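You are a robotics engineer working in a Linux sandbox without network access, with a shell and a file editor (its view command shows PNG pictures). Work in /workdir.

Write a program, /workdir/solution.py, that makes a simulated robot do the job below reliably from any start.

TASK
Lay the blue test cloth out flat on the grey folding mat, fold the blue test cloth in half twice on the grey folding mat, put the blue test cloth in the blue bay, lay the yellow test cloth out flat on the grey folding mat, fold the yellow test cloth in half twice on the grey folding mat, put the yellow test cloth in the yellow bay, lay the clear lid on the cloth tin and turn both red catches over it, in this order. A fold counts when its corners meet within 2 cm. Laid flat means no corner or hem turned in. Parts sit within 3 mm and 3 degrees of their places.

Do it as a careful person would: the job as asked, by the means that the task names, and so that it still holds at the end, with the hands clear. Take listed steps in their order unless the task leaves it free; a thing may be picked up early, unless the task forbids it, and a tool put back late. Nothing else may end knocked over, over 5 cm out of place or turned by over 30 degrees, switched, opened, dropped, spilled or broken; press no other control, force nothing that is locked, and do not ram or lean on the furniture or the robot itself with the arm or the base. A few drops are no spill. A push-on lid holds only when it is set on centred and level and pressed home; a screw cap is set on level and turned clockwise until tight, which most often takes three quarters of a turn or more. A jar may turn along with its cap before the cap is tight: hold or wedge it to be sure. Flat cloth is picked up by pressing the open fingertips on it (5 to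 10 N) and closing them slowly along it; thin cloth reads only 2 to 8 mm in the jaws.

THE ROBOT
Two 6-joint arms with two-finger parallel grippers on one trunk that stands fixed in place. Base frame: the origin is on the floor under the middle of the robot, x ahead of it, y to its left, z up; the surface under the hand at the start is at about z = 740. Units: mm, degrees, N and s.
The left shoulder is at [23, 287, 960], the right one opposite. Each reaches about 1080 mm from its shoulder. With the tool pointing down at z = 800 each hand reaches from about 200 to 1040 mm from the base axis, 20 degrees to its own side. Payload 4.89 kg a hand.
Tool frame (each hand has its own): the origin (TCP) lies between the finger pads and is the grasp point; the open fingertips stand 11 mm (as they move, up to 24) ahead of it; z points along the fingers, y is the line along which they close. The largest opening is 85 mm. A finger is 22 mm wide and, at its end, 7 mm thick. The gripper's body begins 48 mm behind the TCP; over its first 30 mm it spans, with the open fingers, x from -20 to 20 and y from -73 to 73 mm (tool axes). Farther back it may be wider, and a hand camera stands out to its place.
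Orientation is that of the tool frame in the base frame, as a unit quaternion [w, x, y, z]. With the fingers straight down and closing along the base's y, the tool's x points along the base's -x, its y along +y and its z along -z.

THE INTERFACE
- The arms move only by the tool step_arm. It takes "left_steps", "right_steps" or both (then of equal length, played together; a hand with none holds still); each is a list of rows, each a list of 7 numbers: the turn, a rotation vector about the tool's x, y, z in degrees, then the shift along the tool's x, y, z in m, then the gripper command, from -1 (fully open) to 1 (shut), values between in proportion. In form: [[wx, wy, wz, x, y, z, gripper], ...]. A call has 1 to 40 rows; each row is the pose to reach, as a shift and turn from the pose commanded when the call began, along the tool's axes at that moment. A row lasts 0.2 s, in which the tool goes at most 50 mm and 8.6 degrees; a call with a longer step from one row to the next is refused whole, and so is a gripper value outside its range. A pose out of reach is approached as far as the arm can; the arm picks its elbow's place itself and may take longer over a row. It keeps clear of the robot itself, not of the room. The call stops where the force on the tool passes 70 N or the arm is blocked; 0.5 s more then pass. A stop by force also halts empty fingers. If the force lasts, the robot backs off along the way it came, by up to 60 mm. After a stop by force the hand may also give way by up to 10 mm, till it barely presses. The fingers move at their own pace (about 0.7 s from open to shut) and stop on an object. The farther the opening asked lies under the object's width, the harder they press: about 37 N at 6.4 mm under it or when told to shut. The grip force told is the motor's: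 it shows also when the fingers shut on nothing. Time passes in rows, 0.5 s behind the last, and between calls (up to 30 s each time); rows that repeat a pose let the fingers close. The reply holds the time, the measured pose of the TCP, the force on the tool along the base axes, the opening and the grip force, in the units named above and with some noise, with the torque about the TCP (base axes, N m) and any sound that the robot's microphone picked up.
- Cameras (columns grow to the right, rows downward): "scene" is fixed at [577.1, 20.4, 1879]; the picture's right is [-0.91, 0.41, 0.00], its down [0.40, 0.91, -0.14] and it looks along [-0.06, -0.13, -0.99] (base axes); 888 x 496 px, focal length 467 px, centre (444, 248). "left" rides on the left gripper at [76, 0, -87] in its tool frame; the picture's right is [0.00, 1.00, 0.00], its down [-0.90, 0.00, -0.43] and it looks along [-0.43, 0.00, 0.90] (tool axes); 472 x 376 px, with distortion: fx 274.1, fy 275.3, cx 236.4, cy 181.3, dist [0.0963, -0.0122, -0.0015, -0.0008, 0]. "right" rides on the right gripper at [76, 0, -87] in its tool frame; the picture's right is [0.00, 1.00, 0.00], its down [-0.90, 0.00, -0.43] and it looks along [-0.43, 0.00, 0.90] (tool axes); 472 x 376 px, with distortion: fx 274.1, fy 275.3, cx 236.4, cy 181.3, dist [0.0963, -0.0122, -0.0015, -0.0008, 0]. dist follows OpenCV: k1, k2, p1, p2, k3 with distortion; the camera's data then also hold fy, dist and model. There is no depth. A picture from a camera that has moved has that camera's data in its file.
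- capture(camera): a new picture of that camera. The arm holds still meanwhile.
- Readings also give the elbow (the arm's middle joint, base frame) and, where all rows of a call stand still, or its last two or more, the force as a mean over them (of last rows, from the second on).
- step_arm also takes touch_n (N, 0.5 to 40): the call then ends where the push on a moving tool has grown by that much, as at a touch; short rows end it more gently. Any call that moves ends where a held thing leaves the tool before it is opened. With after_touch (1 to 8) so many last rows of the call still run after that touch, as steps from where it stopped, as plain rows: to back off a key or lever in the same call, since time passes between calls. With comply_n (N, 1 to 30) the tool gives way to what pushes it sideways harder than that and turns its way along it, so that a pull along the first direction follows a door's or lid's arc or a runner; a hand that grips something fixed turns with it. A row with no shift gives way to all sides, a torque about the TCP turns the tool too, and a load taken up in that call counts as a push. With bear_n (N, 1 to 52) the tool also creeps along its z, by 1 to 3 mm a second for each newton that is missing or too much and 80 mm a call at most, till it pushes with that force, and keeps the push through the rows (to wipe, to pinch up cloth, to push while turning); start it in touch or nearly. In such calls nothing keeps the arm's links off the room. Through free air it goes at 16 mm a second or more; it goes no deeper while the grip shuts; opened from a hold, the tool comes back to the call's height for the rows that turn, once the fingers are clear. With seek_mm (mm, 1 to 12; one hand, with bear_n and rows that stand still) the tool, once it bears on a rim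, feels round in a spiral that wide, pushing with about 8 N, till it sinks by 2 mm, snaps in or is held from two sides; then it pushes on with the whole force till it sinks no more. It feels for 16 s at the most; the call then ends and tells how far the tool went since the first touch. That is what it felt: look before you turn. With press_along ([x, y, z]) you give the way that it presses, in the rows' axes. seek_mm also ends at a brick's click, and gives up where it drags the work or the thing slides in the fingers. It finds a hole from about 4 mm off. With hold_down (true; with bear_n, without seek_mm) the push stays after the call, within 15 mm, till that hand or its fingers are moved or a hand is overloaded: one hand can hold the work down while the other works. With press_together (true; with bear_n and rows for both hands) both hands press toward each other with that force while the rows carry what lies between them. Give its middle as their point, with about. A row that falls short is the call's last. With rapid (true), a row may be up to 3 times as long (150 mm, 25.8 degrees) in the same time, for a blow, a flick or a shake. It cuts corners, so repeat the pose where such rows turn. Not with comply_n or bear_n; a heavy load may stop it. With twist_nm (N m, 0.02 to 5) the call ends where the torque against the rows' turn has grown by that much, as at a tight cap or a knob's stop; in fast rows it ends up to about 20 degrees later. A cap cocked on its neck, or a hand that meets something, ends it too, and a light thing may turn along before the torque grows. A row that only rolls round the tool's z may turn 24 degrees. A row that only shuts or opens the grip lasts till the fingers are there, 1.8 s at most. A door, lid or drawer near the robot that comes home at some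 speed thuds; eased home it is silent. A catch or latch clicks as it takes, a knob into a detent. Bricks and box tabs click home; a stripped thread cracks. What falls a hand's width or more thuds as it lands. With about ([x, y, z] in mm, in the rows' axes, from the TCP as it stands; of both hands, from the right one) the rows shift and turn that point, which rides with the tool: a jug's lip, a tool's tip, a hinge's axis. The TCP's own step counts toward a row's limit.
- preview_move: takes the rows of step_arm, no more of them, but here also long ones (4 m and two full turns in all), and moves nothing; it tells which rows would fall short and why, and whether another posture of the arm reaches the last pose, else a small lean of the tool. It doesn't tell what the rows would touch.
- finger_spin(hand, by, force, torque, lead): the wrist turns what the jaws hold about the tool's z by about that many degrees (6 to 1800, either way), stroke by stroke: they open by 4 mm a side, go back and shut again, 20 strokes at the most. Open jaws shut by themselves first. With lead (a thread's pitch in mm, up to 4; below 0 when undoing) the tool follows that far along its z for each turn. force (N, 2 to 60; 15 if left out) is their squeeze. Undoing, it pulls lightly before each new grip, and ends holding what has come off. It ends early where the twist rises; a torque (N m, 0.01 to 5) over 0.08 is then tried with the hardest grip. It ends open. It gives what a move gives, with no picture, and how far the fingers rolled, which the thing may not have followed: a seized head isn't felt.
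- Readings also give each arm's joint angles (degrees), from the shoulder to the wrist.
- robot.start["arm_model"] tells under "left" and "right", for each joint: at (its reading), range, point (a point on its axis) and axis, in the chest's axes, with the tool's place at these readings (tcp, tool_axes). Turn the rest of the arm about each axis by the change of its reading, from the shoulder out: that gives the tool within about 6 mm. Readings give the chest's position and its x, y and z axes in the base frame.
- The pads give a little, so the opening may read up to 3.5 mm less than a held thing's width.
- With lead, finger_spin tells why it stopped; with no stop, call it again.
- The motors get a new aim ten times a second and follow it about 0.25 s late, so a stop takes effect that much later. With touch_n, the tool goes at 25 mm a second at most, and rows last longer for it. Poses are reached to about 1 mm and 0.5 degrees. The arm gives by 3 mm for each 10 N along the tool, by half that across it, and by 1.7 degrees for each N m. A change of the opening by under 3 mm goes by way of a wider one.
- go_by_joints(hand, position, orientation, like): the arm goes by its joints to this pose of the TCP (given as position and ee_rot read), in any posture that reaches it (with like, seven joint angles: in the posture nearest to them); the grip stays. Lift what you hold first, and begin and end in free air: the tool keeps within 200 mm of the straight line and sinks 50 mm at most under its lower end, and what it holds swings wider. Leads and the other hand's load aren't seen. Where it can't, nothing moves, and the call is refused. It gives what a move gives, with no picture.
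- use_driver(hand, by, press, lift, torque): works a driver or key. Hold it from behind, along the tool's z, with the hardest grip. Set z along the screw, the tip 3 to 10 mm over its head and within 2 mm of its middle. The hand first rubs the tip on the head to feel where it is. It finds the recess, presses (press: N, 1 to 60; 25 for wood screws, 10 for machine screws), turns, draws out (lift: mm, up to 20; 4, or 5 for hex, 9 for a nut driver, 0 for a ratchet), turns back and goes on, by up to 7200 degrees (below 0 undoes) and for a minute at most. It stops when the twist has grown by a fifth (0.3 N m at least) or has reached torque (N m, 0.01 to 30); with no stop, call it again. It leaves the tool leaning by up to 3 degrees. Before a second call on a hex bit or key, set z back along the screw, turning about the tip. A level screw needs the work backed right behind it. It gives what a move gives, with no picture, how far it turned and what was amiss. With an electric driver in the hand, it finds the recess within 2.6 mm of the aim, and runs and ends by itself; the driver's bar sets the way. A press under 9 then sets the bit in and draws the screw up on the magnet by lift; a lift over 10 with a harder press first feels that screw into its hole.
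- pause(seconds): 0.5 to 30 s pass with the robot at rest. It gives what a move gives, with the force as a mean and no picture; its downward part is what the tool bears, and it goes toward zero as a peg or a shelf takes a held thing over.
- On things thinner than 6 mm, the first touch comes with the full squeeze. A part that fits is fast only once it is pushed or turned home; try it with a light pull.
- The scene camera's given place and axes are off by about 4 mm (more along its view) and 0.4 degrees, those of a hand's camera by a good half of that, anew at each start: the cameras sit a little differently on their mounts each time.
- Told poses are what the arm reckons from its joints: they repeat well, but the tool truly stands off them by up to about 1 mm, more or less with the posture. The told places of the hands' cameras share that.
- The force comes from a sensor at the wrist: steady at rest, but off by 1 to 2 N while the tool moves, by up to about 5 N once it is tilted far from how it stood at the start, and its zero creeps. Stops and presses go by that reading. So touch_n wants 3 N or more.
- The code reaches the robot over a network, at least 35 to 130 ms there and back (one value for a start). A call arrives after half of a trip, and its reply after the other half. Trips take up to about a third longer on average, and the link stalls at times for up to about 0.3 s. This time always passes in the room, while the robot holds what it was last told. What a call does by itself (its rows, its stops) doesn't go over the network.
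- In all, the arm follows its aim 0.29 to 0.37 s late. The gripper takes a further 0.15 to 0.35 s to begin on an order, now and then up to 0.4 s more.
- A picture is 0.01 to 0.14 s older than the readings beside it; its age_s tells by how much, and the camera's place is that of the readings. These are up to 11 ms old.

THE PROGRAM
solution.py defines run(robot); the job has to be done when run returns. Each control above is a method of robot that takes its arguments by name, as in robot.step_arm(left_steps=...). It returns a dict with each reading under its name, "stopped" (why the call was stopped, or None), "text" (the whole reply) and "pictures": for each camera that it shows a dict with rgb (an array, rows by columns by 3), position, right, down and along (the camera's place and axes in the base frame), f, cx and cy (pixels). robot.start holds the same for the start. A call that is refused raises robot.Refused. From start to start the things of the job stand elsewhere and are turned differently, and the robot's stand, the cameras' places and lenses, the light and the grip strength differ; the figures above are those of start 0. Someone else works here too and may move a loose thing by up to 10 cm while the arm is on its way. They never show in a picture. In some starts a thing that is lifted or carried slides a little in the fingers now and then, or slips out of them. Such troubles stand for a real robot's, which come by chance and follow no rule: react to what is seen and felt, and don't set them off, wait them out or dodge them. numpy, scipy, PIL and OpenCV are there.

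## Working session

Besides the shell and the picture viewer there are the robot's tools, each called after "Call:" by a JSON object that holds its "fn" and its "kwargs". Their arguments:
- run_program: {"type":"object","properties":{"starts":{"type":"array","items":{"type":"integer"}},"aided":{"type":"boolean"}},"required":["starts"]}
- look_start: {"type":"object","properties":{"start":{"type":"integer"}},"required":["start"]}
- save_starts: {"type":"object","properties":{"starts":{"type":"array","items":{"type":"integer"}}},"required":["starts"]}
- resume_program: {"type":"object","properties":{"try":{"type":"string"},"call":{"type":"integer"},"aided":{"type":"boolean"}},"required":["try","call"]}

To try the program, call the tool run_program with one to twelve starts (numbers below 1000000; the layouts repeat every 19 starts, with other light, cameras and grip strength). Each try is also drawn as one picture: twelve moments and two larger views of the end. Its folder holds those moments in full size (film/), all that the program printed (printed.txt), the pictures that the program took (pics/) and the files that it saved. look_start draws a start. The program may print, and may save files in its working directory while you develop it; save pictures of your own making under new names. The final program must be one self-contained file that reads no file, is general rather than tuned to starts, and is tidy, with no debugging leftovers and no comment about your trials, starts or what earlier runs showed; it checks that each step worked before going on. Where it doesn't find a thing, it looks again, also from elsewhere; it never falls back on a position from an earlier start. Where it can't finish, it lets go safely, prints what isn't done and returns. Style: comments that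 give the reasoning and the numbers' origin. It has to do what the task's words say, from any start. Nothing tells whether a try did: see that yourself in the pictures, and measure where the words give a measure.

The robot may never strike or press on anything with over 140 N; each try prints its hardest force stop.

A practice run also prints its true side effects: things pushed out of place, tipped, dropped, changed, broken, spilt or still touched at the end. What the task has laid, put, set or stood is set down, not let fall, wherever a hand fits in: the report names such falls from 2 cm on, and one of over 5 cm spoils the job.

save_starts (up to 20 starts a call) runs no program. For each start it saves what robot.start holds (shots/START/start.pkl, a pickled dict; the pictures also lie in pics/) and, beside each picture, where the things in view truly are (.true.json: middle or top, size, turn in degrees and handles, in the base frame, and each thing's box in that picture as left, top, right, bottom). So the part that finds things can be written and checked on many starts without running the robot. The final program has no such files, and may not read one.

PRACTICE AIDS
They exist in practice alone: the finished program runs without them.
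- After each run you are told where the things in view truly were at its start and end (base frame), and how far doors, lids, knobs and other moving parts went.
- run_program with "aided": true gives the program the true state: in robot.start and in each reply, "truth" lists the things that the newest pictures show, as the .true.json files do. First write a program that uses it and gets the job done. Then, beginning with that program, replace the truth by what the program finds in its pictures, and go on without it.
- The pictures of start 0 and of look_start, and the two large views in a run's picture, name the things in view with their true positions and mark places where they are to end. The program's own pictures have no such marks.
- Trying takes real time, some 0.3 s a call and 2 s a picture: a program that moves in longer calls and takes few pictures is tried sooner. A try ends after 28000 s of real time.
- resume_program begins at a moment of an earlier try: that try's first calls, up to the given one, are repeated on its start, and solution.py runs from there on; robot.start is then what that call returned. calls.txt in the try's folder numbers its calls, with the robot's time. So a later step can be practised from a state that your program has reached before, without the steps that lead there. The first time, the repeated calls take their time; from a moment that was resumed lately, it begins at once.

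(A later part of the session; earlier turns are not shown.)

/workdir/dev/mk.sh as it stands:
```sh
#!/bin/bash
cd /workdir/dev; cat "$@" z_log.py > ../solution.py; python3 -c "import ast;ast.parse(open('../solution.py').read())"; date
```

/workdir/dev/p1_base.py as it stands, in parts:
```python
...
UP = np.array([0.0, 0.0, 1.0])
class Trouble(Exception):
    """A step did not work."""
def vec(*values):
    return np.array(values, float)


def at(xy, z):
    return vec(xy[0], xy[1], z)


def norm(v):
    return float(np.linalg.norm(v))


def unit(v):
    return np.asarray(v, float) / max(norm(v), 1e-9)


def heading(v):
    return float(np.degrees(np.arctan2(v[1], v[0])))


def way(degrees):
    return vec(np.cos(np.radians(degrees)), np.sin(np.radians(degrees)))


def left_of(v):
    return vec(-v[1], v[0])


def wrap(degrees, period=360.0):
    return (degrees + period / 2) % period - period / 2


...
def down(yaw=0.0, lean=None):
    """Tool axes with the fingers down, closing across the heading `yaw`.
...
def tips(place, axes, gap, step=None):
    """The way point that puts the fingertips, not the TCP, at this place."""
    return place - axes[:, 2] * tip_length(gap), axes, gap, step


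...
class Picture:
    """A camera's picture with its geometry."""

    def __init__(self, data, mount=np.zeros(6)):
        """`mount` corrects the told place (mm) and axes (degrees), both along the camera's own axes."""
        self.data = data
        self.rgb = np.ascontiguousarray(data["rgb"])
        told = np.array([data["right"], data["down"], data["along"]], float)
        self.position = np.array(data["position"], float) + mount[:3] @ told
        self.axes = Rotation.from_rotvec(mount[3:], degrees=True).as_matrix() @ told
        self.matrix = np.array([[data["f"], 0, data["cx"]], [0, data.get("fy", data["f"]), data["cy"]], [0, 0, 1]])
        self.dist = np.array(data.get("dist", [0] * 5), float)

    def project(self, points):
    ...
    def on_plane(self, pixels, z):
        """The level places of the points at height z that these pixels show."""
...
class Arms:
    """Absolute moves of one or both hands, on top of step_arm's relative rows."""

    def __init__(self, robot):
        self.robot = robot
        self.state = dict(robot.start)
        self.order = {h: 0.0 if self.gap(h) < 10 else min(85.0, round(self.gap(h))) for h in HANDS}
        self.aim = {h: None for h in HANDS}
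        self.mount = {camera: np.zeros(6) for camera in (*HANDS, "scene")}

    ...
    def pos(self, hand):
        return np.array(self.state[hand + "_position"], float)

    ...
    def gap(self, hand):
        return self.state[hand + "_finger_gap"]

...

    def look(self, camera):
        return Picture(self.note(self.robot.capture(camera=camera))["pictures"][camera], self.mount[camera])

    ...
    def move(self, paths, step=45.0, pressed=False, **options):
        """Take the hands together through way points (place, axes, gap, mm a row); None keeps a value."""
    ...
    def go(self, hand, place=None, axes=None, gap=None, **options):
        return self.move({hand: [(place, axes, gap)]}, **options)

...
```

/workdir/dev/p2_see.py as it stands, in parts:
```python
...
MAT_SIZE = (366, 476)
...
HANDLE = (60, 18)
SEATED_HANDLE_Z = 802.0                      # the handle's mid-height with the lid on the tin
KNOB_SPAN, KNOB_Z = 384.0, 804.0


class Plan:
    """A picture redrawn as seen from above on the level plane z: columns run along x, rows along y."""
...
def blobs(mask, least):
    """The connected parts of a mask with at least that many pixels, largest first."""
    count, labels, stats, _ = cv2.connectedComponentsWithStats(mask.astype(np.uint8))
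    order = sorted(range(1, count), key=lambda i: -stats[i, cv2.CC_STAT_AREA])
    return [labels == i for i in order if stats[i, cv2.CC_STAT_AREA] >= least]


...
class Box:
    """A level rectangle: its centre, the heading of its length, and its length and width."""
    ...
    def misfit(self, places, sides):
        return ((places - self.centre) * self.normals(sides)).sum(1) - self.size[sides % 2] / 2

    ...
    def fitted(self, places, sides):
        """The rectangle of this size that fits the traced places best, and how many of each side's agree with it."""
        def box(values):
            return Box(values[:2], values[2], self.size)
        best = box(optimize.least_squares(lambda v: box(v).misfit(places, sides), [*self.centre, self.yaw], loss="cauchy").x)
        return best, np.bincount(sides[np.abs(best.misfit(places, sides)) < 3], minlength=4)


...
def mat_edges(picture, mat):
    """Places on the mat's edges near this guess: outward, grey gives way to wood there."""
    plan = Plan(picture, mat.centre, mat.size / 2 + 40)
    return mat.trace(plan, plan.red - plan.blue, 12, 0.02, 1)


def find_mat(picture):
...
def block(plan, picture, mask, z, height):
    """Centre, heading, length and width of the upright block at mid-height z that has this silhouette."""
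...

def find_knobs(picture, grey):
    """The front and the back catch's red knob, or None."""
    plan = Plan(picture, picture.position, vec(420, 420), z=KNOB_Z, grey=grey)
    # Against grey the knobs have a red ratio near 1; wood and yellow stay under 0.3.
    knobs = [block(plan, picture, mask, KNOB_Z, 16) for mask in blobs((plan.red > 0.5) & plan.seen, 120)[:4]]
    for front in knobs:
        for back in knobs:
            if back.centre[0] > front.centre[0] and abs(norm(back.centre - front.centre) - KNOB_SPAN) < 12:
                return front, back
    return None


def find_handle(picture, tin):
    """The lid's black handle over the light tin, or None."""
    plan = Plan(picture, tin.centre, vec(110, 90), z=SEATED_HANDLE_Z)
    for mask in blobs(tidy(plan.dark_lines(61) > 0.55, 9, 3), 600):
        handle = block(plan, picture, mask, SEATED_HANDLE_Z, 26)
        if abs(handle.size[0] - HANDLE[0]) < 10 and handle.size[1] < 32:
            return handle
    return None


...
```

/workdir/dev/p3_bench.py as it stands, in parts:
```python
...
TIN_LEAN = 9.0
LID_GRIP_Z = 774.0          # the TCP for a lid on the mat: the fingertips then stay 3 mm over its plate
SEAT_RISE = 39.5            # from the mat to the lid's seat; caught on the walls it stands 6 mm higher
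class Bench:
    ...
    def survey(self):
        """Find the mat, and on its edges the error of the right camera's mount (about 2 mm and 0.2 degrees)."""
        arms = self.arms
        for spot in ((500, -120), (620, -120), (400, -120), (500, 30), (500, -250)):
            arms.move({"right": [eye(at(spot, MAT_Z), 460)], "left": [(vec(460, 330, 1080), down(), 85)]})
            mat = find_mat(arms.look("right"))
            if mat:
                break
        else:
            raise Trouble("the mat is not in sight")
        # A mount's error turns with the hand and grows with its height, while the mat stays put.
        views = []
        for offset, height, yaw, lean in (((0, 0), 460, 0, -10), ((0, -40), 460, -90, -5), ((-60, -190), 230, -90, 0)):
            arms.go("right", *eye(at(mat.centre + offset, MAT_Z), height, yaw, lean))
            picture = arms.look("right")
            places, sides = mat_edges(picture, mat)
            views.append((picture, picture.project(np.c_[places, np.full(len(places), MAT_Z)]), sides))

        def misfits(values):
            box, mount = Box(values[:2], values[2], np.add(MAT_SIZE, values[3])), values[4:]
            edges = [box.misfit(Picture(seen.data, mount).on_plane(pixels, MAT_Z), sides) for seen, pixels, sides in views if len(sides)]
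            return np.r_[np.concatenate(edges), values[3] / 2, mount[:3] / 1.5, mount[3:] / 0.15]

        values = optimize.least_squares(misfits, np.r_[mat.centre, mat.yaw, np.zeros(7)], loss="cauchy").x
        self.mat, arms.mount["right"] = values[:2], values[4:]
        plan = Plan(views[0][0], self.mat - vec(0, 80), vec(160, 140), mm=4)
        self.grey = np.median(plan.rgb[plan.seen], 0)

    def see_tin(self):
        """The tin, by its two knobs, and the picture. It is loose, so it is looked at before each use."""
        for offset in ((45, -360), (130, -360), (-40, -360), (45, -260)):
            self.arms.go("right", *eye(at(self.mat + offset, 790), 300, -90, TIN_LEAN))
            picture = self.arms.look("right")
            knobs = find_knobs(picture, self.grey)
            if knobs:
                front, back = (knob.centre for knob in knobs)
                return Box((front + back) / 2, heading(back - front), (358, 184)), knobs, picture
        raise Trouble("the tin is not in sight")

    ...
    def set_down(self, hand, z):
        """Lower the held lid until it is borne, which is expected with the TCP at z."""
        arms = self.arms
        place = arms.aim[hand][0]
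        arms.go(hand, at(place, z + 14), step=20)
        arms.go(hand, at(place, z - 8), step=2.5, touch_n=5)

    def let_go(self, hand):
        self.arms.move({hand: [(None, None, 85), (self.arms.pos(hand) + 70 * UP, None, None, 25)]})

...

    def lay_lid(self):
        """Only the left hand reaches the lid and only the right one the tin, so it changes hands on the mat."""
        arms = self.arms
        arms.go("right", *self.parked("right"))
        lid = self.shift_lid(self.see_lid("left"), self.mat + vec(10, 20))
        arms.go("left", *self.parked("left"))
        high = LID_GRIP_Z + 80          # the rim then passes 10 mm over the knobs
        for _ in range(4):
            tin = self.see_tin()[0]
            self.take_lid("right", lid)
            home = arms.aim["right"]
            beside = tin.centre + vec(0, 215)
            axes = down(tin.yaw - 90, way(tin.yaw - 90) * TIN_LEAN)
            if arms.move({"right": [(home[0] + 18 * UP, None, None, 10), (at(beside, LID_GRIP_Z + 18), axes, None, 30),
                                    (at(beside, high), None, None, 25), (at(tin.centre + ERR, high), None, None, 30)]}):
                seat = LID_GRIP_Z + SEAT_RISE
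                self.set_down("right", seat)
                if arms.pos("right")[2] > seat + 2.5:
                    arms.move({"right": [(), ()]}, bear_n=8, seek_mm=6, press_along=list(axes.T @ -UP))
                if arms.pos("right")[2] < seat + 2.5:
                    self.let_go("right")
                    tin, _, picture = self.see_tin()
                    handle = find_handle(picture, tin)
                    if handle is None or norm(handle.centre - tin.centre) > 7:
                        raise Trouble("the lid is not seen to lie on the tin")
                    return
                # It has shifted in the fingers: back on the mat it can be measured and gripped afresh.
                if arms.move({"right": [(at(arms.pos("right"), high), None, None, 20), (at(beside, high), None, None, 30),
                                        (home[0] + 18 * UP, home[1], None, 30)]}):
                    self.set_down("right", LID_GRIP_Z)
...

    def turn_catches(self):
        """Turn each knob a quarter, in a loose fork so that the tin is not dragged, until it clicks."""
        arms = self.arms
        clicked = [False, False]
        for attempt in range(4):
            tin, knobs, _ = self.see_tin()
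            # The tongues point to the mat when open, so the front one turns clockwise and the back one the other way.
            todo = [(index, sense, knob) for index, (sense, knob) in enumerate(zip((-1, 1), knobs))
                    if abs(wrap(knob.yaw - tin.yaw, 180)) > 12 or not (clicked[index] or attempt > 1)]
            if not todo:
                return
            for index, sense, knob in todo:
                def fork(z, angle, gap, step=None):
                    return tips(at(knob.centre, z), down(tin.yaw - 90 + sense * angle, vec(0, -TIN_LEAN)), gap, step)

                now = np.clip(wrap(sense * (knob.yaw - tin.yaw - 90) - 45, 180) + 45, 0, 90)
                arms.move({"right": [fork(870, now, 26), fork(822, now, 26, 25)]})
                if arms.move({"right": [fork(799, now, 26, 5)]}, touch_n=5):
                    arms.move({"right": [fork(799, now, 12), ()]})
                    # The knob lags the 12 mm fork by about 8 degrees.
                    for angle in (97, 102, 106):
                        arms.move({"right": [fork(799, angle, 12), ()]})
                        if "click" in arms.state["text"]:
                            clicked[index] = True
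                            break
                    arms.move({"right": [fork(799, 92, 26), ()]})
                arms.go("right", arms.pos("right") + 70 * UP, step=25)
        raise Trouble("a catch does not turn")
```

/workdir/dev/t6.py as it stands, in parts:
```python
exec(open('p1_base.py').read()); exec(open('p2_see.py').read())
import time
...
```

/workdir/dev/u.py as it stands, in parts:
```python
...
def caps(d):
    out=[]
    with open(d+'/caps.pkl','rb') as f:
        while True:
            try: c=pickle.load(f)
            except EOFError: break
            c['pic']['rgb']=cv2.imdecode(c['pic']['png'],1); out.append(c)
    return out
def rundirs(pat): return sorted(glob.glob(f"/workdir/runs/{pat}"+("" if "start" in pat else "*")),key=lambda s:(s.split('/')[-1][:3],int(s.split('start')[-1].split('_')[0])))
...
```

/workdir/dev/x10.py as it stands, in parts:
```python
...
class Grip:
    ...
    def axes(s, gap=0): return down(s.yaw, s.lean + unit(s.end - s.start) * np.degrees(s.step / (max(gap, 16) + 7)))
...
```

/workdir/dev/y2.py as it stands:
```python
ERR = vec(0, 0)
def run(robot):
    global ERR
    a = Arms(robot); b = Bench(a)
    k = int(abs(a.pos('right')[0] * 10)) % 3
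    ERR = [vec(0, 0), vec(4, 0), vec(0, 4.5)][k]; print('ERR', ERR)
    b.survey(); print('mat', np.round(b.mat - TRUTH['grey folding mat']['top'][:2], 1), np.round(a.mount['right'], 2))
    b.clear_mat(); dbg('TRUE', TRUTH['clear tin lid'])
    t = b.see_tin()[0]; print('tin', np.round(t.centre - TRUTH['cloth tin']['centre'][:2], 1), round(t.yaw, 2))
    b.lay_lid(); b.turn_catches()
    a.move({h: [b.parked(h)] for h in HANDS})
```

View /workdir/dev/v/s.jpg

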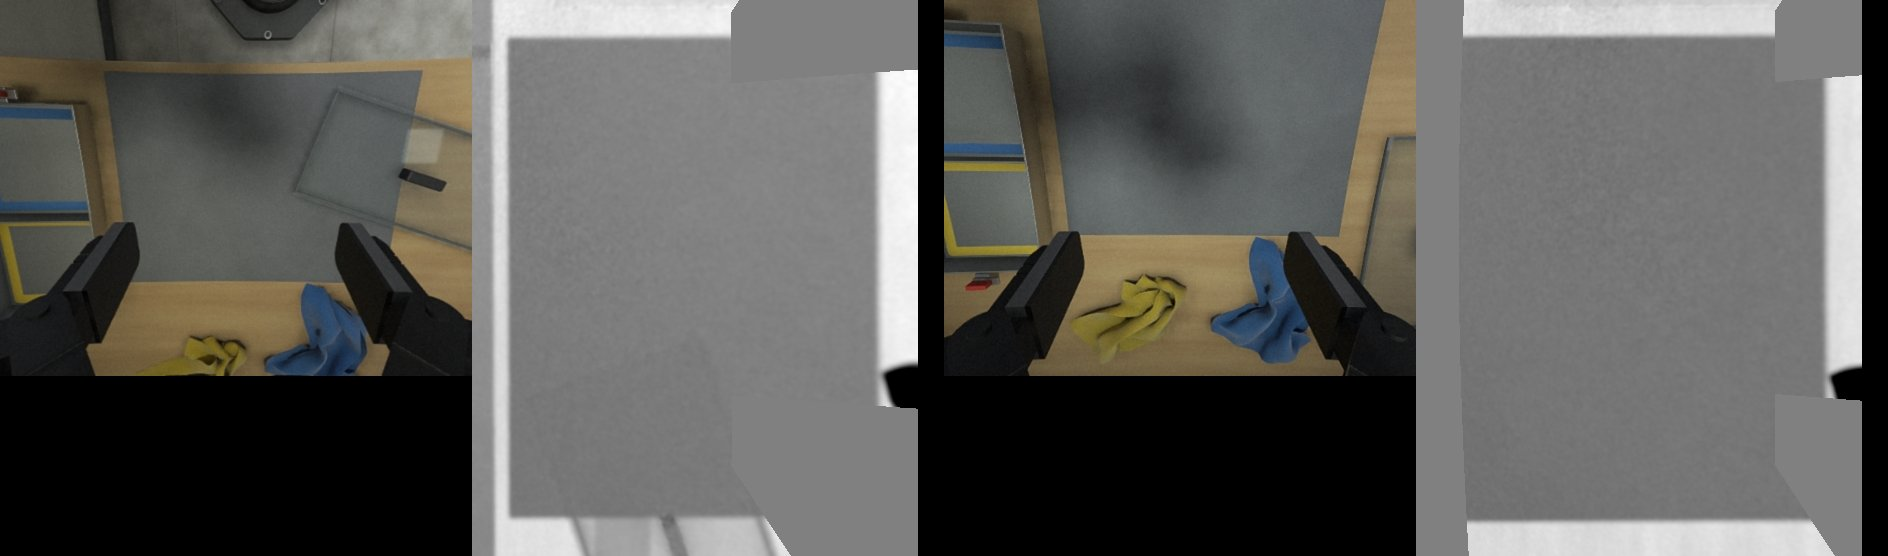

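```bash
cd /workdir/dev; python3 - <<'EOF'
s=open('p1_base.py').read()
s=s.replace('''mount=np.zeros(6)):
        """`mount` corrects the told place (mm) and axes (degrees), both along the camera's own axes."""''','''mount=np.zeros(7)):
        """`mount` corrects the told place (mm) and axes (degrees), along the camera's own axes, and its focal length (%)."""''')
s=s.replace("from_rotvec(mount[3:], degrees","from_rotvec(mount[3:6], degrees")
s=s.replace('''        self.dist = np''','''        self.matrix[[0, 1], [0, 1]] *= 1 + mount[6] / 100
        self.dist = np''')
s=s.replace('np.zeros(6) for camera','np.zeros(7) for camera')
s=s.replace('''    def look(self, camera):''','''    def torque(self, hand):
        return np.array(self.state[hand + "_ft_torque"], float)

    def look(self, camera):''')
open('p1_base.py','w').write(s)
s=open('p2_see.py').read()
a=s.index('        """The rectangle of this size that fits'); b=s.index('        return best, np.bincount')
s=s[:a]+'''        """The rectangle that fits the traced places best, and how many of each side's agree with it.

        A camera's scale may be off by a percent or two, so the size may give that much.
        """
        def box(values):
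            return Box(values[:2], values[2], self.size * (1 + values[3] / 100))

        best = box(optimize.least_squares(lambda v: np.r_[box(v).misfit(places, sides), v[3]],
                                          [*self.centre, self.yaw, 0], loss="soft_l1").x)
'''+s[b:]
s=s.replace("KNOB_SPAN, KNOB_Z = 384.0, 804.0","KNOB_SPAN, KNOB_Z = 384.0, 804.0\nKNOB_OFFSET = 3.0                            # a knob's middle lies off its pivot, toward its tongue")
a=s.index('def find_knobs'); b=s.index('def find_handle')
s=s[:a]+'''class Catch:
    """A catch as its knob shows it. Open, the tongue points to the mat; `sense` is the way that it turns to shut."""

    def __init__(self, knob, sense, tin_yaw):
        self.sense = sense
        self.angle = wrap(sense * (knob.yaw - tin_yaw - 90) - 45, 180) + 45
        self.pivot = knob.centre - KNOB_OFFSET * way(tin_yaw + 90 + sense * self.angle)


def find_catches(picture, grey):
    """The front and the back catch, or None."""
    plan = Plan(picture, picture.position, vec(420, 420), z=KNOB_Z, grey=grey)
    # Against grey the knobs have a red ratio near 1; wood and yellow stay under 0.3.
    knobs = [block(plan, picture, mask, KNOB_Z, 16) for mask in blobs((plan.red > 0.5) & plan.seen, 120)[:4]]
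    for front in knobs:
        for back in knobs:
            span = back.centre - front.centre
            if span[0] > 0 and abs(norm(span) - KNOB_SPAN) < 15:
                return Catch(front, -1, heading(span)), Catch(back, 1, heading(span))
    return None


'''+s[b:]
open('p2_see.py','w').write(s)
s=open('p3_bench.py').read()
s=s.replace("((-60, -190), 230, -90, 0)","((0, -160), 300, -90, TIN_LEAN)")
s=s.replace("values[3] / 2, mount[:3] / 1.5, mount[3:] / 0.15]","values[3] / 1.5, mount[:3] / 1.5, mount[3:6] / 0.15, mount[6] / 0.7]")
s=s.replace('np.zeros(7)], loss="cauchy")','np.zeros(8)], loss="soft_l1")')
s=s.replace('''        """The tin, by its two knobs, and the picture. It is loose, so it is looked at before each use."""''','''        """The tin, its catches and the picture. The tin is loose, so it is looked at before each use."""''')
s=s.replace('''            knobs = find_knobs(picture, self.grey)
            if knobs:
                front, back = (knob.centre for knob in knobs)
                return Box((front + back) / 2, heading(back - front), (358, 184)), knobs, picture''','''            catches = find_catches(picture, self.grey)
            if catches:
                front, back = (catch.pivot for catch in catches)
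                return Box((front + back) / 2, heading(back - front), (358, 184)), catches, picture''')
a=s.index('                seat = LID_GRIP_Z + SEAT_RISE'); b=s.index('                    self.let_go("right")\n                    tin, _')
s=s[:a]+'                if self.seat_lid():\n'+s[b:]
s=s.replace('''    def lay_lid(self):''','''    def seat_lid(self):
        """Lower the lid into the tin. Where its rim lands on a wall, the torque tells which, and it moves off that one."""
        arms = self.arms
        seat = LID_GRIP_Z + SEAT_RISE
        for _ in range(8):
            place = arms.aim["right"][0][:2]
            self.set_down("right", seat)
            if abs(arms.gap("right") - HANDLE[0]) > 4:
                return False
            z = arms.pos("right")[2]
            if z < seat + 2:
                return True
            arms.move({"right": [(at(place, z - 2),), (), ()]})
            pressed = arms.torque("right")
            arms.move({"right": [(at(place, seat + 14),), (), ()]}, pressed=True)
            # A push from below on the side `wall` of the TCP has the torque (wall_y, -wall_x).
            wall = left_of((pressed - arms.torque("right"))[:2])
            arms.go("right", at(place - 2.5 * unit(wall), seat + 14))
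        return False

    def lay_lid(self):''')
a=s.index('    def turn_catches')
s=s[:a]+'''    def turn_catch(self, catch, tin):
        """Turn a knob in a loose fork, which does not drag the tin, until it clicks at its stop."""
        arms = self.arms

        def fork(z, angle, gap, step=None):
            return tips(at(catch.pivot, z), down(tin.yaw - 90 + catch.sense * angle, vec(0, -TIN_LEAN)), gap, step)

        clicked = False
        arms.move({"right": [fork(870, catch.angle, 26), fork(822, catch.angle, 26, 25)]})
        if arms.move({"right": [fork(799, catch.angle, 26, 5)]}, touch_n=5):
            arms.move({"right": [fork(799, catch.angle, 12), ()]})
            # The knob lags the 12 mm fork by about 8 degrees.
            for angle in (97, 102, 106):
                arms.move({"right": [fork(799, angle, 12), ()]})
                clicked = "click" in arms.state["text"]
                if clicked:
                    break
            arms.move({"right": [fork(799, 92, 26), ()]})
        arms.go("right", arms.pos("right") + 70 * UP, step=25)
        return clicked

    def turn_catches(self):
        """A catch is shut when its knob is seen along the tin and it has clicked or been driven home twice."""
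        sure = [0, 0]
        for _ in range(4):
            tin, catches, _ = self.see_tin()
            todo = [index for index, catch in enumerate(catches) if catch.angle < 78 or sure[index] < 2]
            if not todo:
                return
            for index in todo:
                sure[index] += 2 if self.turn_catch(catches[index], tin) else 1
        raise Trouble("a catch does not turn")
'''
open('p3_bench.py','w').write(s)
EOF
sed -i 's/ERR = \[vec(0, 0), vec(4, 0), vec(0, 4.5)\]\[k\]/ERR = [vec(0, 0), vec(4, -5), vec(-1, 6)][k]/' y2.py
cat > t7.py <<'EOF'
exec(open('p1_base.py').read()); exec(open('p2_see.py').read())
from u import caps, rundirs, tile
np.set_printoptions(precision=1,suppress=True)
for d in rundirs('036'):
    c=caps(d)[0]; m=find_mat(Picture(c['pic'])); print(m and (m.centre-c['truth']['grey folding mat']['top'][:2],m.size))
EOF
python3 t7.py; ./mk.sh p1_base.py p2_see.py p3_bench.py y2.py
```

```text
(array([-2.3, -1.1]), array([369.3, 480.3]))
(array([-1.3,  1.5]), array([369.2, 480.2]))
(array([-4.8,  1.6]), array([368.3, 479. ]))
(array([-0.9, -1.6]), array([367.4, 477.8]))
(array([-0.8,  0.4]), array([371.3, 483. ]))
(array([-0.5,  0. ]), array([372.7, 484.8]))
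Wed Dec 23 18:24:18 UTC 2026
```

Call:
{"fn": "run_program", "kwargs": {"starts": [6,8,13,14,10,11], "aided": true}}

```text
start 6: the program ran to its end; ended at 267 s after 173 calls; force stops 0; side effects: none; picture: runs/037_start6/film.png
truly, at the start (base frame, mm): blue test cloth middle [909.0, 57.0, 754.0], its own corners [[813.0, 61.0, 741.0], [783.0, 14.0, 741.0], [958.0, -65.0, 764.0], [996.0, 132.0, 745.0]], 40% lying open; grey folding mat top [595.0, -82.0, 742.0], turned -90.0 degrees; blue bay top [550.0, -442.0, 744.0], turned -90.0 degrees; yellow test cloth middle [979.0, -189.0, 755.0], its own corners [[943.0, -117.0, 746.0], [900.0, -213.0, 747.0], [989.0, -329.0, 741.0], [1083.0, -160.0, 741.0]], 33% lying open; yellow bay top [730.0, -442.0, 744.0], turned -90.0 degrees; clear tin lid middle [573.0, 175.0, 759.0], turned -19.0 degrees; front turn catch middle [448.0, -438.0, 800.0], turned to -0.0 degrees (shut 0.0, open 90.0); cloth tin middle [640.0, -442.0, 765.0], turned -90.0 degrees
truly, at the end (base frame, mm): blue test cloth middle [909.0, 57.0, 754.0], its own corners [[813.0, 61.0, 741.0], [783.0, 14.0, 741.0], [958.0, -65.0, 764.0], [996.0, 132.0, 745.0]], 40% lying open; grey folding mat top [595.0, -82.0, 742.0], turned -90.0 degrees; blue bay top [549.0, -442.0, 744.0], turned -90.0 degrees; yellow test cloth middle [979.0, -189.0, 755.0], its own corners [[943.0, -117.0, 746.0], [900.0, -213.0, 747.0], [989.0, -329.0, 741.0], [1083.0, -160.0, 741.0]], 33% lying open; yellow bay top [729.0, -442.0, 744.0], turned -90.0 degrees; clear tin lid middle [639.0, -448.0, 802.0], turned -90.0 degrees; cloth tin middle [639.0, -442.0, 765.0], turned -90.0 degrees; back turn catch middle [831.0, -437.0, 800.0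], turned to 0.0 degrees (shut 0.0, open 90.0); front turn catch middle [447.0, -438.0, 800.0], turned to 0.0 degrees (shut 0.0, open 90.0)
truly, parts that move: front turn catch turns from 0 (shut) to 90 (open) degrees: -0 at the start, -0 to -0 on the way, 0 at the end; back turn catch turns from 0 (shut) to 90 (open) degrees: 0 at the start, 0 to 0.2 on the way, 0 at the end
ERR [ 4. -5.]
mat [-0.7 -1.1] [-0.52 -0.17  1.9   0.13 -0.07  0.13  0.5 ]
tin [-0.9 -0.2] -0.08
EXC lid(); b.turn_catches()
    ~~~~~~~~~^^
  File "solution.py", line 653, in lay_lid
    raise Trouble("the lid is not seen to lie on the tin")
<run_path>.Trouble: the lid is not seen to lie on the tin

start 8: the program ran to its end; ended at 383 s after 256 calls; force stops 0; side effects: none; picture: runs/037_start8/film.png
truly, at the start (base frame, mm): blue test cloth middle [822.0, 58.0, 754.0], its own corners [[733.0, 81.0, 741.0], [737.0, 16.0, 741.0], [808.0, -43.0, 741.0], [962.0, 76.0, 746.0]], 37% lying open; grey folding mat top [445.0, -82.0, 742.0], turned -90.0 degrees; blue bay top [400.0, -442.0, 744.0], turned -90.0 degrees; yellow test cloth middle [778.0, -223.0, 755.0], its own corners [[753.0, -172.0, 741.0], [705.0, -252.0, 755.0], [823.0, -334.0, 741.0], [899.0, -208.0, 741.0]], 33% lying open; yellow bay top [580.0, -442.0, 744.0], turned -90.0 degrees; clear tin lid middle [424.0, 197.0, 759.0], turned 175.0 degrees; back turn catch middle [682.0, -438.0, 800.0], turned to 0.0 degrees (shut 0.0, open 90.0); cloth tin middle [490.0, -442.0, 765.0], turned -90.0 degrees; front turn catch middle [298.0, -438.0, 800.0], turned to -0.0 degrees (shut 0.0, open 90.0)
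truly, at the end (base frame, mm): blue test cloth middle [822.0, 58.0, 754.0], its own corners [[733.0, 81.0, 741.0], [737.0, 16.0, 741.0], [808.0, -43.0, 741.0], [962.0, 76.0, 746.0]], 37% lying open; grey folding mat top [445.0, -82.0, 742.0], turned -90.0 degrees; blue bay top [397.0, -440.0, 744.0], turned -90.0 degrees; yellow test cloth middle [778.0, -223.0, 755.0], its own corners [[753.0, -172.0, 741.0], [705.0, -252.0, 755.0], [823.0, -334.0, 741.0], [899.0, -208.0, 741.0]], 33% lying open; yellow bay top [577.0, -441.0, 744.0], turned -90.0 degrees; clear tin lid middle [454.0, -63.0, 759.0], turned 90.0 degrees
truly, parts that move: back turn catch turns from 0 (shut) to 90 (open) degrees: 0 at the start, 0 to 0 on the way, 0 at the end; front turn catch turns from 0 (shut) to 90 (open) degrees: -0 at the start, -0 to -0 on the way, 0 at the end
ERR [-1.  6.]
mat [-1.2  1.6] [-0.2  -1.51  1.38  0.15 -0.06  0.04  0.09]
tin [-0.8  1.7] 0.05
EXC py", line 704, in run
    b.lay_lid(); b.turn_catches()
    ~~~~~~~~~^^
  File "solution.py", line 661, in lay_lid
    raise Trouble("the lid does not seat")
<run_path>.Trouble: the lid does not seat

start 13: the program ran to its end; ended at 72 s after 44 calls; force stops 0; side effects: none; picture: runs/037_start13/film.png
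truly, at the start (base frame, mm): blue test cloth middle [887.0, 69.0, 755.0], its own corners [[797.0, 79.0, 741.0], [808.0, -7.0, 741.0], [912.0, -24.0, 741.0], [1024.0, 121.0, 742.0]], 36% lying open; grey folding mat top [545.0, -82.0, 742.0], turned -90.0 degrees; blue bay top [500.0, -442.0, 744.0], turned -90.0 degrees; yellow test cloth middle [919.0, -206.0, 761.0], its own corners [[910.0, -151.0, 754.0], [866.0, -249.0, 741.0], [972.0, -317.0, 741.0], [994.0, -158.0, 741.0]], 25% lying open; yellow bay top [680.0, -442.0, 744.0], turned -90.0 degrees; clear tin lid middle [562.0, 241.0, 758.0], turned 90.0 degrees; cloth tin middle [590.0, -442.0, 765.0], turned -90.0 degrees; front turn catch middle [398.0, -438.0, 800.0], turned to -0.0 degrees (shut 0.0, open 90.0); back turn catch middle [782.0, -438.0, 800.0], turned to 0.0 degrees (shut 0.0, open 90.0)
truly, at the end (base frame, mm): blue test cloth middle [887.0, 69.0, 755.0], its own corners [[797.0, 79.0, 741.0], [808.0, -7.0, 741.0], [912.0, -24.0, 741.0], [1024.0, 121.0, 742.0]], 36% lying open; grey folding mat top [545.0, -82.0, 742.0], turned -90.0 degrees; blue bay top [500.0, -442.0, 744.0], turned -90.0 degrees; yellow test cloth middle [919.0, -206.0, 761.0], its own corners [[910.0, -151.0, 754.0], [866.0, -249.0, 741.0], [972.0, -317.0, 741.0], [994.0, -158.0, 741.0]], 25% lying open; yellow bay top [680.0, -442.0, 744.0], turned -90.0 degrees; clear tin lid middle [592.0, -277.0, 783.0], turned 90.0 degrees; front turn catch middle [398.0, -438.0, 800.0], turned to 0.0 degrees (shut 0.0, open 90.0); cloth tin middle [590.0, -442.0, 765.0], turned -90.0 degrees; back turn catch middle [782.0, -438.0, 800.0], turned to 0.0 degrees (shut 0.0, open 90.0)
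truly, parts that move: front turn catch turns from 0 (shut) to 90 (open) degrees: -0 at the start, -0 to -0 on the way, 0 at the end; back turn catch turns from 0 (shut) to 90 (open) degrees: 0 at the start, 0 to 0 on the way, 0 at the end
ERR [0. 0.]
mat [1.2 1.3] [ 0.99 -7.19 -1.71  0.75  0.01 -0.12  2.52]
tin [2.2 3. ] 0.21
EXC , line 660, in lay_lid
    lid = self.see_lid("right", home[0][:2])
  File "solution.py", line 552, in see_lid
    raise Trouble("the lid is not in sight")
<run_path>.Trouble: the lid is not in sight

start 14: the program ran to its end; ended at 321 s after 197 calls; force stops 0; side effects: none; picture: runs/037_start14/film.png
truly, at the start (base frame, mm): blue test cloth middle [809.0, 57.0, 754.0], its own corners [[713.0, 61.0, 741.0], [683.0, 14.0, 741.0], [858.0, -65.0, 764.0], [896.0, 132.0, 745.0]], 40% lying open; grey folding mat top [495.0, -82.0, 742.0], turned -90.0 degrees; blue bay top [450.0, -442.0, 744.0], turned -90.0 degrees; yellow test cloth middle [839.0, -202.0, 754.0], its own corners [[796.0, -133.0, 753.0], [770.0, -228.0, 748.0], [889.0, -316.0, 742.0], [905.0, -159.0, 741.0]], 32% lying open; yellow bay top [630.0, -442.0, 744.0], turned -90.0 degrees; clear tin lid middle [683.0, 293.0, 757.0], turned 90.0 degrees; back turn catch middle [732.0, -438.0, 800.0], turned to 0.0 degrees (shut 0.0, open 90.0); cloth tin middle [540.0, -442.0, 765.0], turned -90.0 degrees; front turn catch middle [348.0, -438.0, 800.0], turned to -0.0 degrees (shut 0.0, open 90.0)
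truly, at the end (base frame, mm): blue test cloth middle [809.0, 57.0, 754.0], its own corners [[713.0, 61.0, 741.0], [683.0, 14.0, 741.0], [858.0, -65.0, 764.0], [896.0, 132.0, 745.0]], 40% lying open; grey folding mat top [495.0, -82.0, 742.0], turned -90.0 degrees; blue bay top [450.0, -442.0, 744.0], turned -90.0 degrees; yellow test cloth middle [839.0, -202.0, 754.0], its own corners [[796.0, -133.0, 753.0], [770.0, -228.0, 748.0], [889.0, -316.0, 742.0], [905.0, -159.0, 741.0]], 32% lying open; yellow bay top [630.0, -442.0, 744.0], turned -90.0 degrees; clear tin lid middle [541.0, -443.0, 798.0], turned 90.0 degrees; front turn catch middle [352.0, -442.0, 800.0], turned to 89.6 degrees (shut 0.0, open 90.0); cloth tin middle [540.0, -442.0, 765.0], turned -90.0 degrees; back turn catch middle [727.0, -442.0, 800.0], turned to 90.0 degrees (shut 0.0, open 90.0)
truly, parts that move: back turn catch turns from 0 (shut) to 90 (open) degrees: 0 at the start, 0 to 90 on the way, 90 at the end; front turn catch turns from 0 (shut) to 90 (open) degrees: -0 at the start, -0 to 89.6 on the way, 89.6 at the end
ERR [ 4. -5.]
mat [-0.9 -1.1] [-0.66 -4.02  5.01  0.29 -0.05  0.12  0.13]
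tin [-0.9 -1.2] 0.03

start 10: the program ran to its end; ended at 376 s after 256 calls; force stops 0; side effects: none; picture: runs/037_start10/film.png
truly, at the start (base frame, mm): blue test cloth middle [809.0, 7.0, 754.0], its own corners [[713.0, 11.0, 741.0], [683.0, -36.0, 741.0], [858.0, -115.0, 764.0], [896.0, 82.0, 745.0]], 40% lying open; grey folding mat top [495.0, -132.0, 742.0], turned -90.0 degrees; blue bay top [450.0, -492.0, 744.0], turned -90.0 degrees; yellow test cloth middle [851.0, -303.0, 755.0], its own corners [[837.0, -253.0, 740.0], [784.0, -328.0, 752.0], [892.0, -421.0, 741.0], [931.0, -278.0, 741.0]], 28% lying open; yellow bay top [630.0, -492.0, 744.0], turned -90.0 degrees; clear tin lid middle [507.0, 126.0, 759.0], turned -166.0 degrees; cloth tin middle [540.0, -492.0, 765.0], turned -90.0 degrees; back turn catch middle [732.0, -488.0, 800.0], turned to 0.0 degrees (shut 0.0, open 90.0); front turn catch middle [348.0, -488.0, 800.0], turned to -0.0 degrees (shut 0.0, open 90.0)
truly, at the end (base frame, mm): blue test cloth middle [809.0, 7.0, 754.0], its own corners [[713.0, 11.0, 741.0], [682.0, -35.0, 741.0], [858.0, -115.0, 764.0], [896.0, 82.0, 745.0]], 40% lying open; grey folding mat top [495.0, -132.0, 742.0], turned -90.0 degrees; blue bay top [448.0, -492.0, 744.0], turned -90.0 degrees; yellow test cloth middle [851.0, -303.0, 755.0], its own corners [[837.0, -253.0, 740.0], [784.0, -328.0, 752.0], [892.0, -421.0, 741.0], [931.0, -278.0, 741.0]], 28% lying open; yellow bay top [628.0, -492.0, 744.0], turned -90.0 degrees; clear tin lid middle [515.0, -113.0, 759.0], turned -89.0 degrees
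truly, parts that move: back turn catch turns from 0 (shut) to 90 (open) degrees: 0 at the start, 0 to 0 on the way, 0 at the end; front turn catch turns from 0 (shut) to 90 (open) degrees: -0 at the start, -0 to -0 on the way, 0 at the end
ERR [-1.  6.]
mat [ 1.2 -1.7] [ 0.29 -1.22  4.57  0.3   0.04 -0.01  0.1 ]
tin [ 0.9 -2. ] 0.1
EXC py", line 704, in run
    b.lay_lid(); b.turn_catches()
    ~~~~~~~~~^^
  File "solution.py", line 661, in lay_lid
    raise Trouble("the lid does not seat")
<run_path>.Trouble: the lid does not seat

start 11: the program ran to its end; ended at 116 s after 69 calls; force stops 0; side effects: none; picture: runs/037_start11/film.png
truly, at the start (base frame, mm): blue test cloth middle [909.0, 57.0, 754.0], its own corners [[813.0, 61.0, 741.0], [783.0, 14.0, 741.0], [958.0, -65.0, 764.0], [996.0, 132.0, 745.0]], 40% lying open; grey folding mat top [595.0, -82.0, 742.0], turned -90.0 degrees; blue bay top [550.0, -442.0, 744.0], turned -90.0 degrees; yellow test cloth middle [959.0, -198.0, 755.0], its own corners [[952.0, -151.0, 741.0], [881.0, -191.0, 759.0], [962.0, -324.0, 741.0], [1038.0, -199.0, 741.0]], 27% lying open; yellow bay top [730.0, -442.0, 744.0], turned -90.0 degrees; clear tin lid middle [708.0, 286.0, 757.0], turned 98.0 degrees; cloth tin middle [640.0, -442.0, 765.0], turned -90.0 degrees; front turn catch middle [448.0, -438.0, 800.0], turned to -0.0 degrees (shut 0.0, open 90.0); back turn catch middle [832.0, -438.0, 800.0], turned to 0.0 degrees (shut 0.0, open 90.0)
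truly, at the end (base frame, mm): blue test cloth middle [909.0, 57.0, 754.0], its own corners [[813.0, 61.0, 741.0], [783.0, 14.0, 741.0], [958.0, -65.0, 764.0], [996.0, 132.0, 745.0]], 40% lying open; grey folding mat top [595.0, -82.0, 742.0], turned -90.0 degrees; blue bay top [549.0, -442.0, 744.0], turned -90.0 degrees; yellow test cloth middle [959.0, -198.0, 755.0], its own corners [[952.0, -151.0, 741.0], [881.0, -191.0, 759.0], [962.0, -324.0, 741.0], [1038.0, -199.0, 741.0]], 27% lying open; yellow bay top [729.0, -442.0, 744.0], turned -90.0 degrees; clear tin lid middle [639.0, -443.0, 798.0], turned 90.0 degrees; front turn catch middle [452.0, -442.0, 800.0], turned to 90.0 degrees (shut 0.0, open 90.0); cloth tin middle [639.0, -442.0, 765.0], turned -90.0 degrees; back turn catch middle [827.0, -442.0, 800.0], turned to 90.0 degrees (shut 0.0, open 90.0)
truly, parts that move: front turn catch turns from 0 (shut) to 90 (open) degrees: -0 at the start, -0 to 90 on the way, 90 at the end; back turn catch turns from 0 (shut) to 90 (open) degrees: 0 at the start, 0 to 90 on the way, 90 at the end
ERR [-1.  6.]
mat [-2.1  0.1] [-0.85  0.15  2.16  0.16  0.02  0.03  0.14]
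tin [-1.4  0.8] 0.11
```

```bash
cd /workdir/dev; f() { sed 's/stopped in row//; s/the force on the tool changed by as m.*//; s/step_arm//; s/\[\([0-9]*\) [0-9]*s t=[0-9.]*\]/\1/' | cut -c1-250; }; echo 13; tail -22 ../runs/037_start13/log.txt | grep -E "step_arm" | head -5 | f; for s in 8 6; do echo == $s; grep " r:" ../runs/037_start$s/log.txt | awk '/g(59|60)/{c++; if(c>2 && c<=22) print}' | f; done
```

```text
13
36  1  r:[550.4, -55.5, 774.5] F[0.0, -0.5, 2.1] T[0.08, -0.83] g60.1/24.0
37  19  r:[592.4, -390.1, 853.7] F[-0.3, 0.1, 0.0] T[0.0, -0.06] g0.0/19.3 STOP  19 (right hand): the held thing left the tool; the comm
38  4  r:[591.8, -388.6, 922.5] F[-0.4, -0.2, -0.3] T[0.0, -0.05] g84.8/0.0
39  13  r:[566.6, -55.3, 1063.6] F[0.2, -0.1, -0.5] T[0.0, 0.03] g84.8/0.1
41  2  r:[562.3, 18.2, 1063.8] F[0.2, -0.6, -0.4] T[0.06, 0.01] g84.8/0.0
== 8
49  2  r:[488.5, -434.4, 827.8] F[0.1, 0.0, -3.0] T[0.01, 0.01] g59.9/23.9
50  9 {'touch_n': 5} r:[488.6, -434.5, 818.2] F[0.9, -0.1, -3.6] T[0.05, -0.08] g59.9/24.0 STOP  7 (right hand): 
51  3  r:[488.7, -434.2, 817.2] F[3.3, -0.1, -3.5] T[0.09, -0.51] g59.9/23.8
52  3  r:[487.5, -434.0, 827.8] F[-0.3, -0.5, -3.7] T[0.04, -0.05] g59.9/24.1
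53  1  r:[485.8, -435.5, 828.1] F[0.2, -0.2, -3.3] T[0.03, 0.04] g59.9/23.8
54  1  r:[486.4, -434.7, 827.2] F[-0.1, -0.2, -3.2] T[0.01, -0.03] g59.9/24.4
55  9 {'touch_n': 5} r:[485.5, -434.9, 820.0] F[-0.1, 0.0, -3.0] T[0.03, -0.01] g59.9/23.5 STOP  6 (right hand): 
56  3  r:[485.9, -434.0, 820.0] F[0.1, -1.0, 1.2] T[0.01, 0.1] g59.9/23.8
57  3  r:[485.9, -434.0, 827.6] F[0.0, 0.1, -3.3] T[-0.04, 0.02] g59.9/23.6
58  1  r:[487.8, -436.3, 827.5] F[-0.4, 0.0, -3.5] T[-0.02, -0.02] g59.9/24.0
59  1  r:[487.7, -436.3, 827.5] F[-0.3, 0.0, -3.6] T[-0.02, -0.02] g59.9/23.6
60  9 {'touch_n': 5} r:[488.5, -435.9, 816.6] F[0.0, -0.3, -2.0] T[-0.04, -0.09] g59.9/24.1 STOP  7 (right hand): 
61  3  r:[488.3, -436.3, 816.5] F[3.9, -0.6, -1.2] T[-0.08, -0.74] g59.9/23.8
62  3  r:[487.2, -435.8, 827.4] F[-0.2, -0.2, -3.7] T[0.03, -0.03] g59.9/23.5
63  1  r:[485.0, -436.0, 827.6] F[-0.2, -1.0, -3.4] T[0.13, -0.03] g59.9/23.6
64  1  r:[485.6, -435.1, 827.8] F[0.0, -0.4, -3.9] T[0.03, 0.0] g59.9/24.1
65  9 {'touch_n': 5} r:[485.5, -435.4, 819.9] F[-0.3, -0.1, -3.6] T[0.01, 0.0] g59.9/24.1 STOP  6 (right hand): 
66  3  r:[485.3, -435.4, 819.7] F[-0.6, 0.3, 3.8] T[-0.14, 0.51] g59.9/23.5
67  3  r:[485.3, -435.6, 827.1] F[-0.2, -0.2, -3.7] T[0.03, -0.03] g59.9/23.9
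68  1  r:[487.9, -435.2, 827.6] F[-0.4, 0.0, -3.8] T[-0.02, -0.04] g59.9/24.4
== 6
51  2  r:[643.1, -447.0, 827.9] F[0.8, 0.6, -2.9] T[-0.08, 0.12] g60.1/39.5
52  9 {'touch_n': 5} r:[643.5, -447.3, 820.1] F[0.6, 0.2, -3.0] T[-0.04, 0.08] g60.1/39.6 STOP  5 (right hand): 
53  3  r:[643.1, -446.1, 820.1] F[1.4, 0.7, -1.1] T[-0.04, 0.24] g60.1/40.1
54  3  r:[643.0, -447.0, 827.5] F[0.8, 0.1, -3.6] T[-0.03, 0.11] g60.1/40.1
55  1  r:[645.5, -447.1, 827.5] F[0.3, 0.6, -3.5] T[-0.09, 0.03] g60.1/39.5
56  1  r:[645.5, -447.1, 827.7] F[0.4, 0.9, -3.6] T[-0.14, 0.05] g60.1/39.9
57  9 {'touch_n': 5} r:[646.1, -447.1, 821.6] F[0.8, -0.1, -2.8] T[-0.01, 0.08] g60.1/39.0 STOP  5 (right hand): 
58  3  r:[644.1, -446.3, 820.2] F[-1.0, 0.7, -0.3] T[0.11, -0.31] g60.1/39.2
59  3  r:[644.2, -446.5, 827.3] F[1.1, 0.3, -3.2] T[-0.05, 0.16] g60.1/39.3
60  1  r:[643.5, -447.7, 827.5] F[0.9, 0.2, -2.9] T[0.0, 0.13] g60.1/39.3
61  1  r:[643.5, -447.7, 827.5] F[0.9, 0.6, -3.4] T[-0.08, 0.13] g60.1/39.6
62  9 {'touch_n': 5} r:[643.5, -448.1, 820.0] F[0.5, 0.8, -1.7] T[-0.1, 0.19] g60.1/39.5 STOP  6 (right hand): 
63  3  r:[643.0, -448.0, 819.9] F[-0.1, 1.0, 4.0] T[-0.17, 0.43] g60.1/39.6
64  3  r:[642.6, -447.7, 827.4] F[0.6, 0.3, -3.1] T[-0.03, 0.11] g60.1/39.8
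65  1  r:[645.6, -446.8, 827.5] F[0.6, 0.3, -2.9] T[-0.05, 0.09] g60.1/39.6
66  1  r:[645.6, -446.9, 827.7] F[1.0, 0.1, -3.2] T[-0.02, 0.15] g60.1/39.3
67  9 {'touch_n': 5} r:[646.1, -447.1, 821.3] F[1.2, 0.1, -1.8] T[-0.02, 0.19] g60.1/39.3 STOP  5 (right hand): 
68  3  r:[644.1, -446.7, 820.0] F[-1.3, 0.4, -0.2] T[-0.14, 0.25] g60.1/39.6
69  3  r:[645.5, -447.3, 827.3] F[0.3, 0.6, -3.4] T[-0.08, 0.05] g60.1/40.1
70  1  r:[647.0, -445.7, 827.3] F[0.1, 0.8, -3.0] T[-0.11, 0.01] g60.1/39.7
```

```bash
cd /workdir/dev; cat > t8.py <<'EOF'
exec(open('p1_base.py').read()); exec(open('p2_see.py').read())
from u import caps, rundirs, tile
np.set_printoptions(precision=2,suppress=True,linewidth=200)
for d in rundirs('037'):
    cs=caps(d); m=Box(cs[0]['truth']['grey folding mat']['top'][:2],0,MAT_SIZE); views=[]
    for c in [c for c in cs if c['camera']=='right'][:4]:
        p=Picture(c['pic']); pl,s=mat_edges(p,m); views.append((p,p.project(np.c_[pl,np.full(len(pl),742.)]),s))
    def pic(p,v):
        q=Picture(p.data,v[:7]); q.matrix[:2,2]+=v[7:9]; q.dist=q.dist+np.r_[v[9]/100,0,0,0,0]; return q
    def res(v,pri):
        b=Box(m.centre+v[11:13],0,m.size+v[10])
        return np.r_[np.concatenate([b.misfit(pic(p,v).on_plane(px,742),s) for p,px,s in views]),v/pri]
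    for name,pri in (('pose',[3,3,3,.4,.4,.4,1e-3,1e-3,1e-3,1e-3,2,3,3]),('+f',[3,3,3,.4,.4,.4,2,1e-3,1e-3,1e-3,2,3,3]),('all',[3,3,3,.4,.4,.4,2,4,4,3,2,3,3])):
        r=optimize.least_squares(res,np.zeros(13),args=(np.array(pri),),loss='soft_l1',x_scale=pri); e=r.fun[:-13]
        print(d[-7:],name,r.x,'mad',round(np.median(np.abs(e)),2),'out',(np.abs(e)>2).sum(),len(e))
EOF
python3 t8.py
```

```text
_start6 pose [-0.08  0.68  2.59  0.09 -0.04  0.21  0.    0.    0.    0.    1.87 -0.85 -1.12] mad 0.17 out 7 284
_start6 +f [-0.12  0.53  2.15  0.1  -0.04  0.21  0.12  0.    0.   -0.    1.79 -0.86 -1.12] mad 0.19 out 6 284
_start6 all [-0.11  0.55  2.2   0.16 -0.04  0.21  0.16  0.02  0.32 -0.12  1.65 -0.87 -1.11] mad 0.18 out 6 284
_start8 pose [-0.16 -1.77  2.05  0.17 -0.06  0.03  0.   -0.   -0.    0.    1.46 -1.14  1.67] mad 0.15 out 0 269
_start8 +f [-0.22 -2.44  1.09  0.23 -0.07  0.02  0.34 -0.   -0.    0.    0.89 -1.1   1.71] mad 0.14 out 0 269
_start8 all [-0.15 -2.13  1.13  0.16  0.07  0.    0.21 -0.83 -0.25  0.17  1.24 -1.06  1.64] mad 0.13 out 0 269
start10 pose [-0.48 -0.99  4.89  0.27 -0.01 -0.1   0.    0.   -0.   -0.    1.8   1.18 -1.65] mad 0.16 out 1 267
start10 +f [-0.45 -1.48  4.28  0.31 -0.01 -0.1   0.25  0.   -0.   -0.    1.32  1.19 -1.63] mad 0.17 out 1 267
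start10 all [-0.33 -2.74  4.93  0.16  0.   -0.1   0.32 -0.01 -1.54 -0.16  0.9   1.24 -1.61] mad 0.14 out 1 267
start11 pose [-1.63  0.81  1.74  0.15 -0.01 -0.08 -0.   -0.   -0.   -0.    1.83 -2.23 -0.1 ] mad 0.2 out 0 288
start11 +f [-1.58  1.04  2.36  0.13 -0.   -0.08 -0.18 -0.   -0.   -0.    1.96 -2.22 -0.1 ] mad 0.19 out 0 288
start11 all [-1.66  0.81  2.68  0.09  0.08 -0.09 -0.21 -0.58 -0.35 -0.11  1.95 -2.2  -0.12] mad 0.17 out 0 288
start13 pose [ 2.76 -2.96  5.62  0.45  0.28 -0.29  0.   -0.   -0.    0.    0.5   1.19  0.6 ] mad 0.55 out 10 294
start13 +f [ 1.17 -5.76 -4.    0.77  0.13 -0.31  2.67 -0.    0.    0.   -0.96  1.12  0.52] mad 0.39 out 2 294
start13 all [ 0.41 -5.07 -4.55  0.63  0.37 -0.32  2.43 -2.17 -0.3   0.67 -0.3   1.16  0.54] mad 0.35 out 2 294
start14 pose [-1.22 -4.21  5.88  0.28 -0.1   0.13  0.   -0.   -0.   -0.    1.75 -1.06 -1.04] mad 0.19 out 0 274
start14 +f [-1.35 -5.28  4.35  0.38 -0.12  0.12  0.56  0.   -0.   -0.    0.8  -1.03 -1.01] mad 0.19 out 0 274
start14 all [-1.33 -6.24  4.37  0.1  -0.15  0.13  0.54  0.16 -1.99  0.38  0.87 -0.98 -0.97] mad 0.13 out 0 274
```

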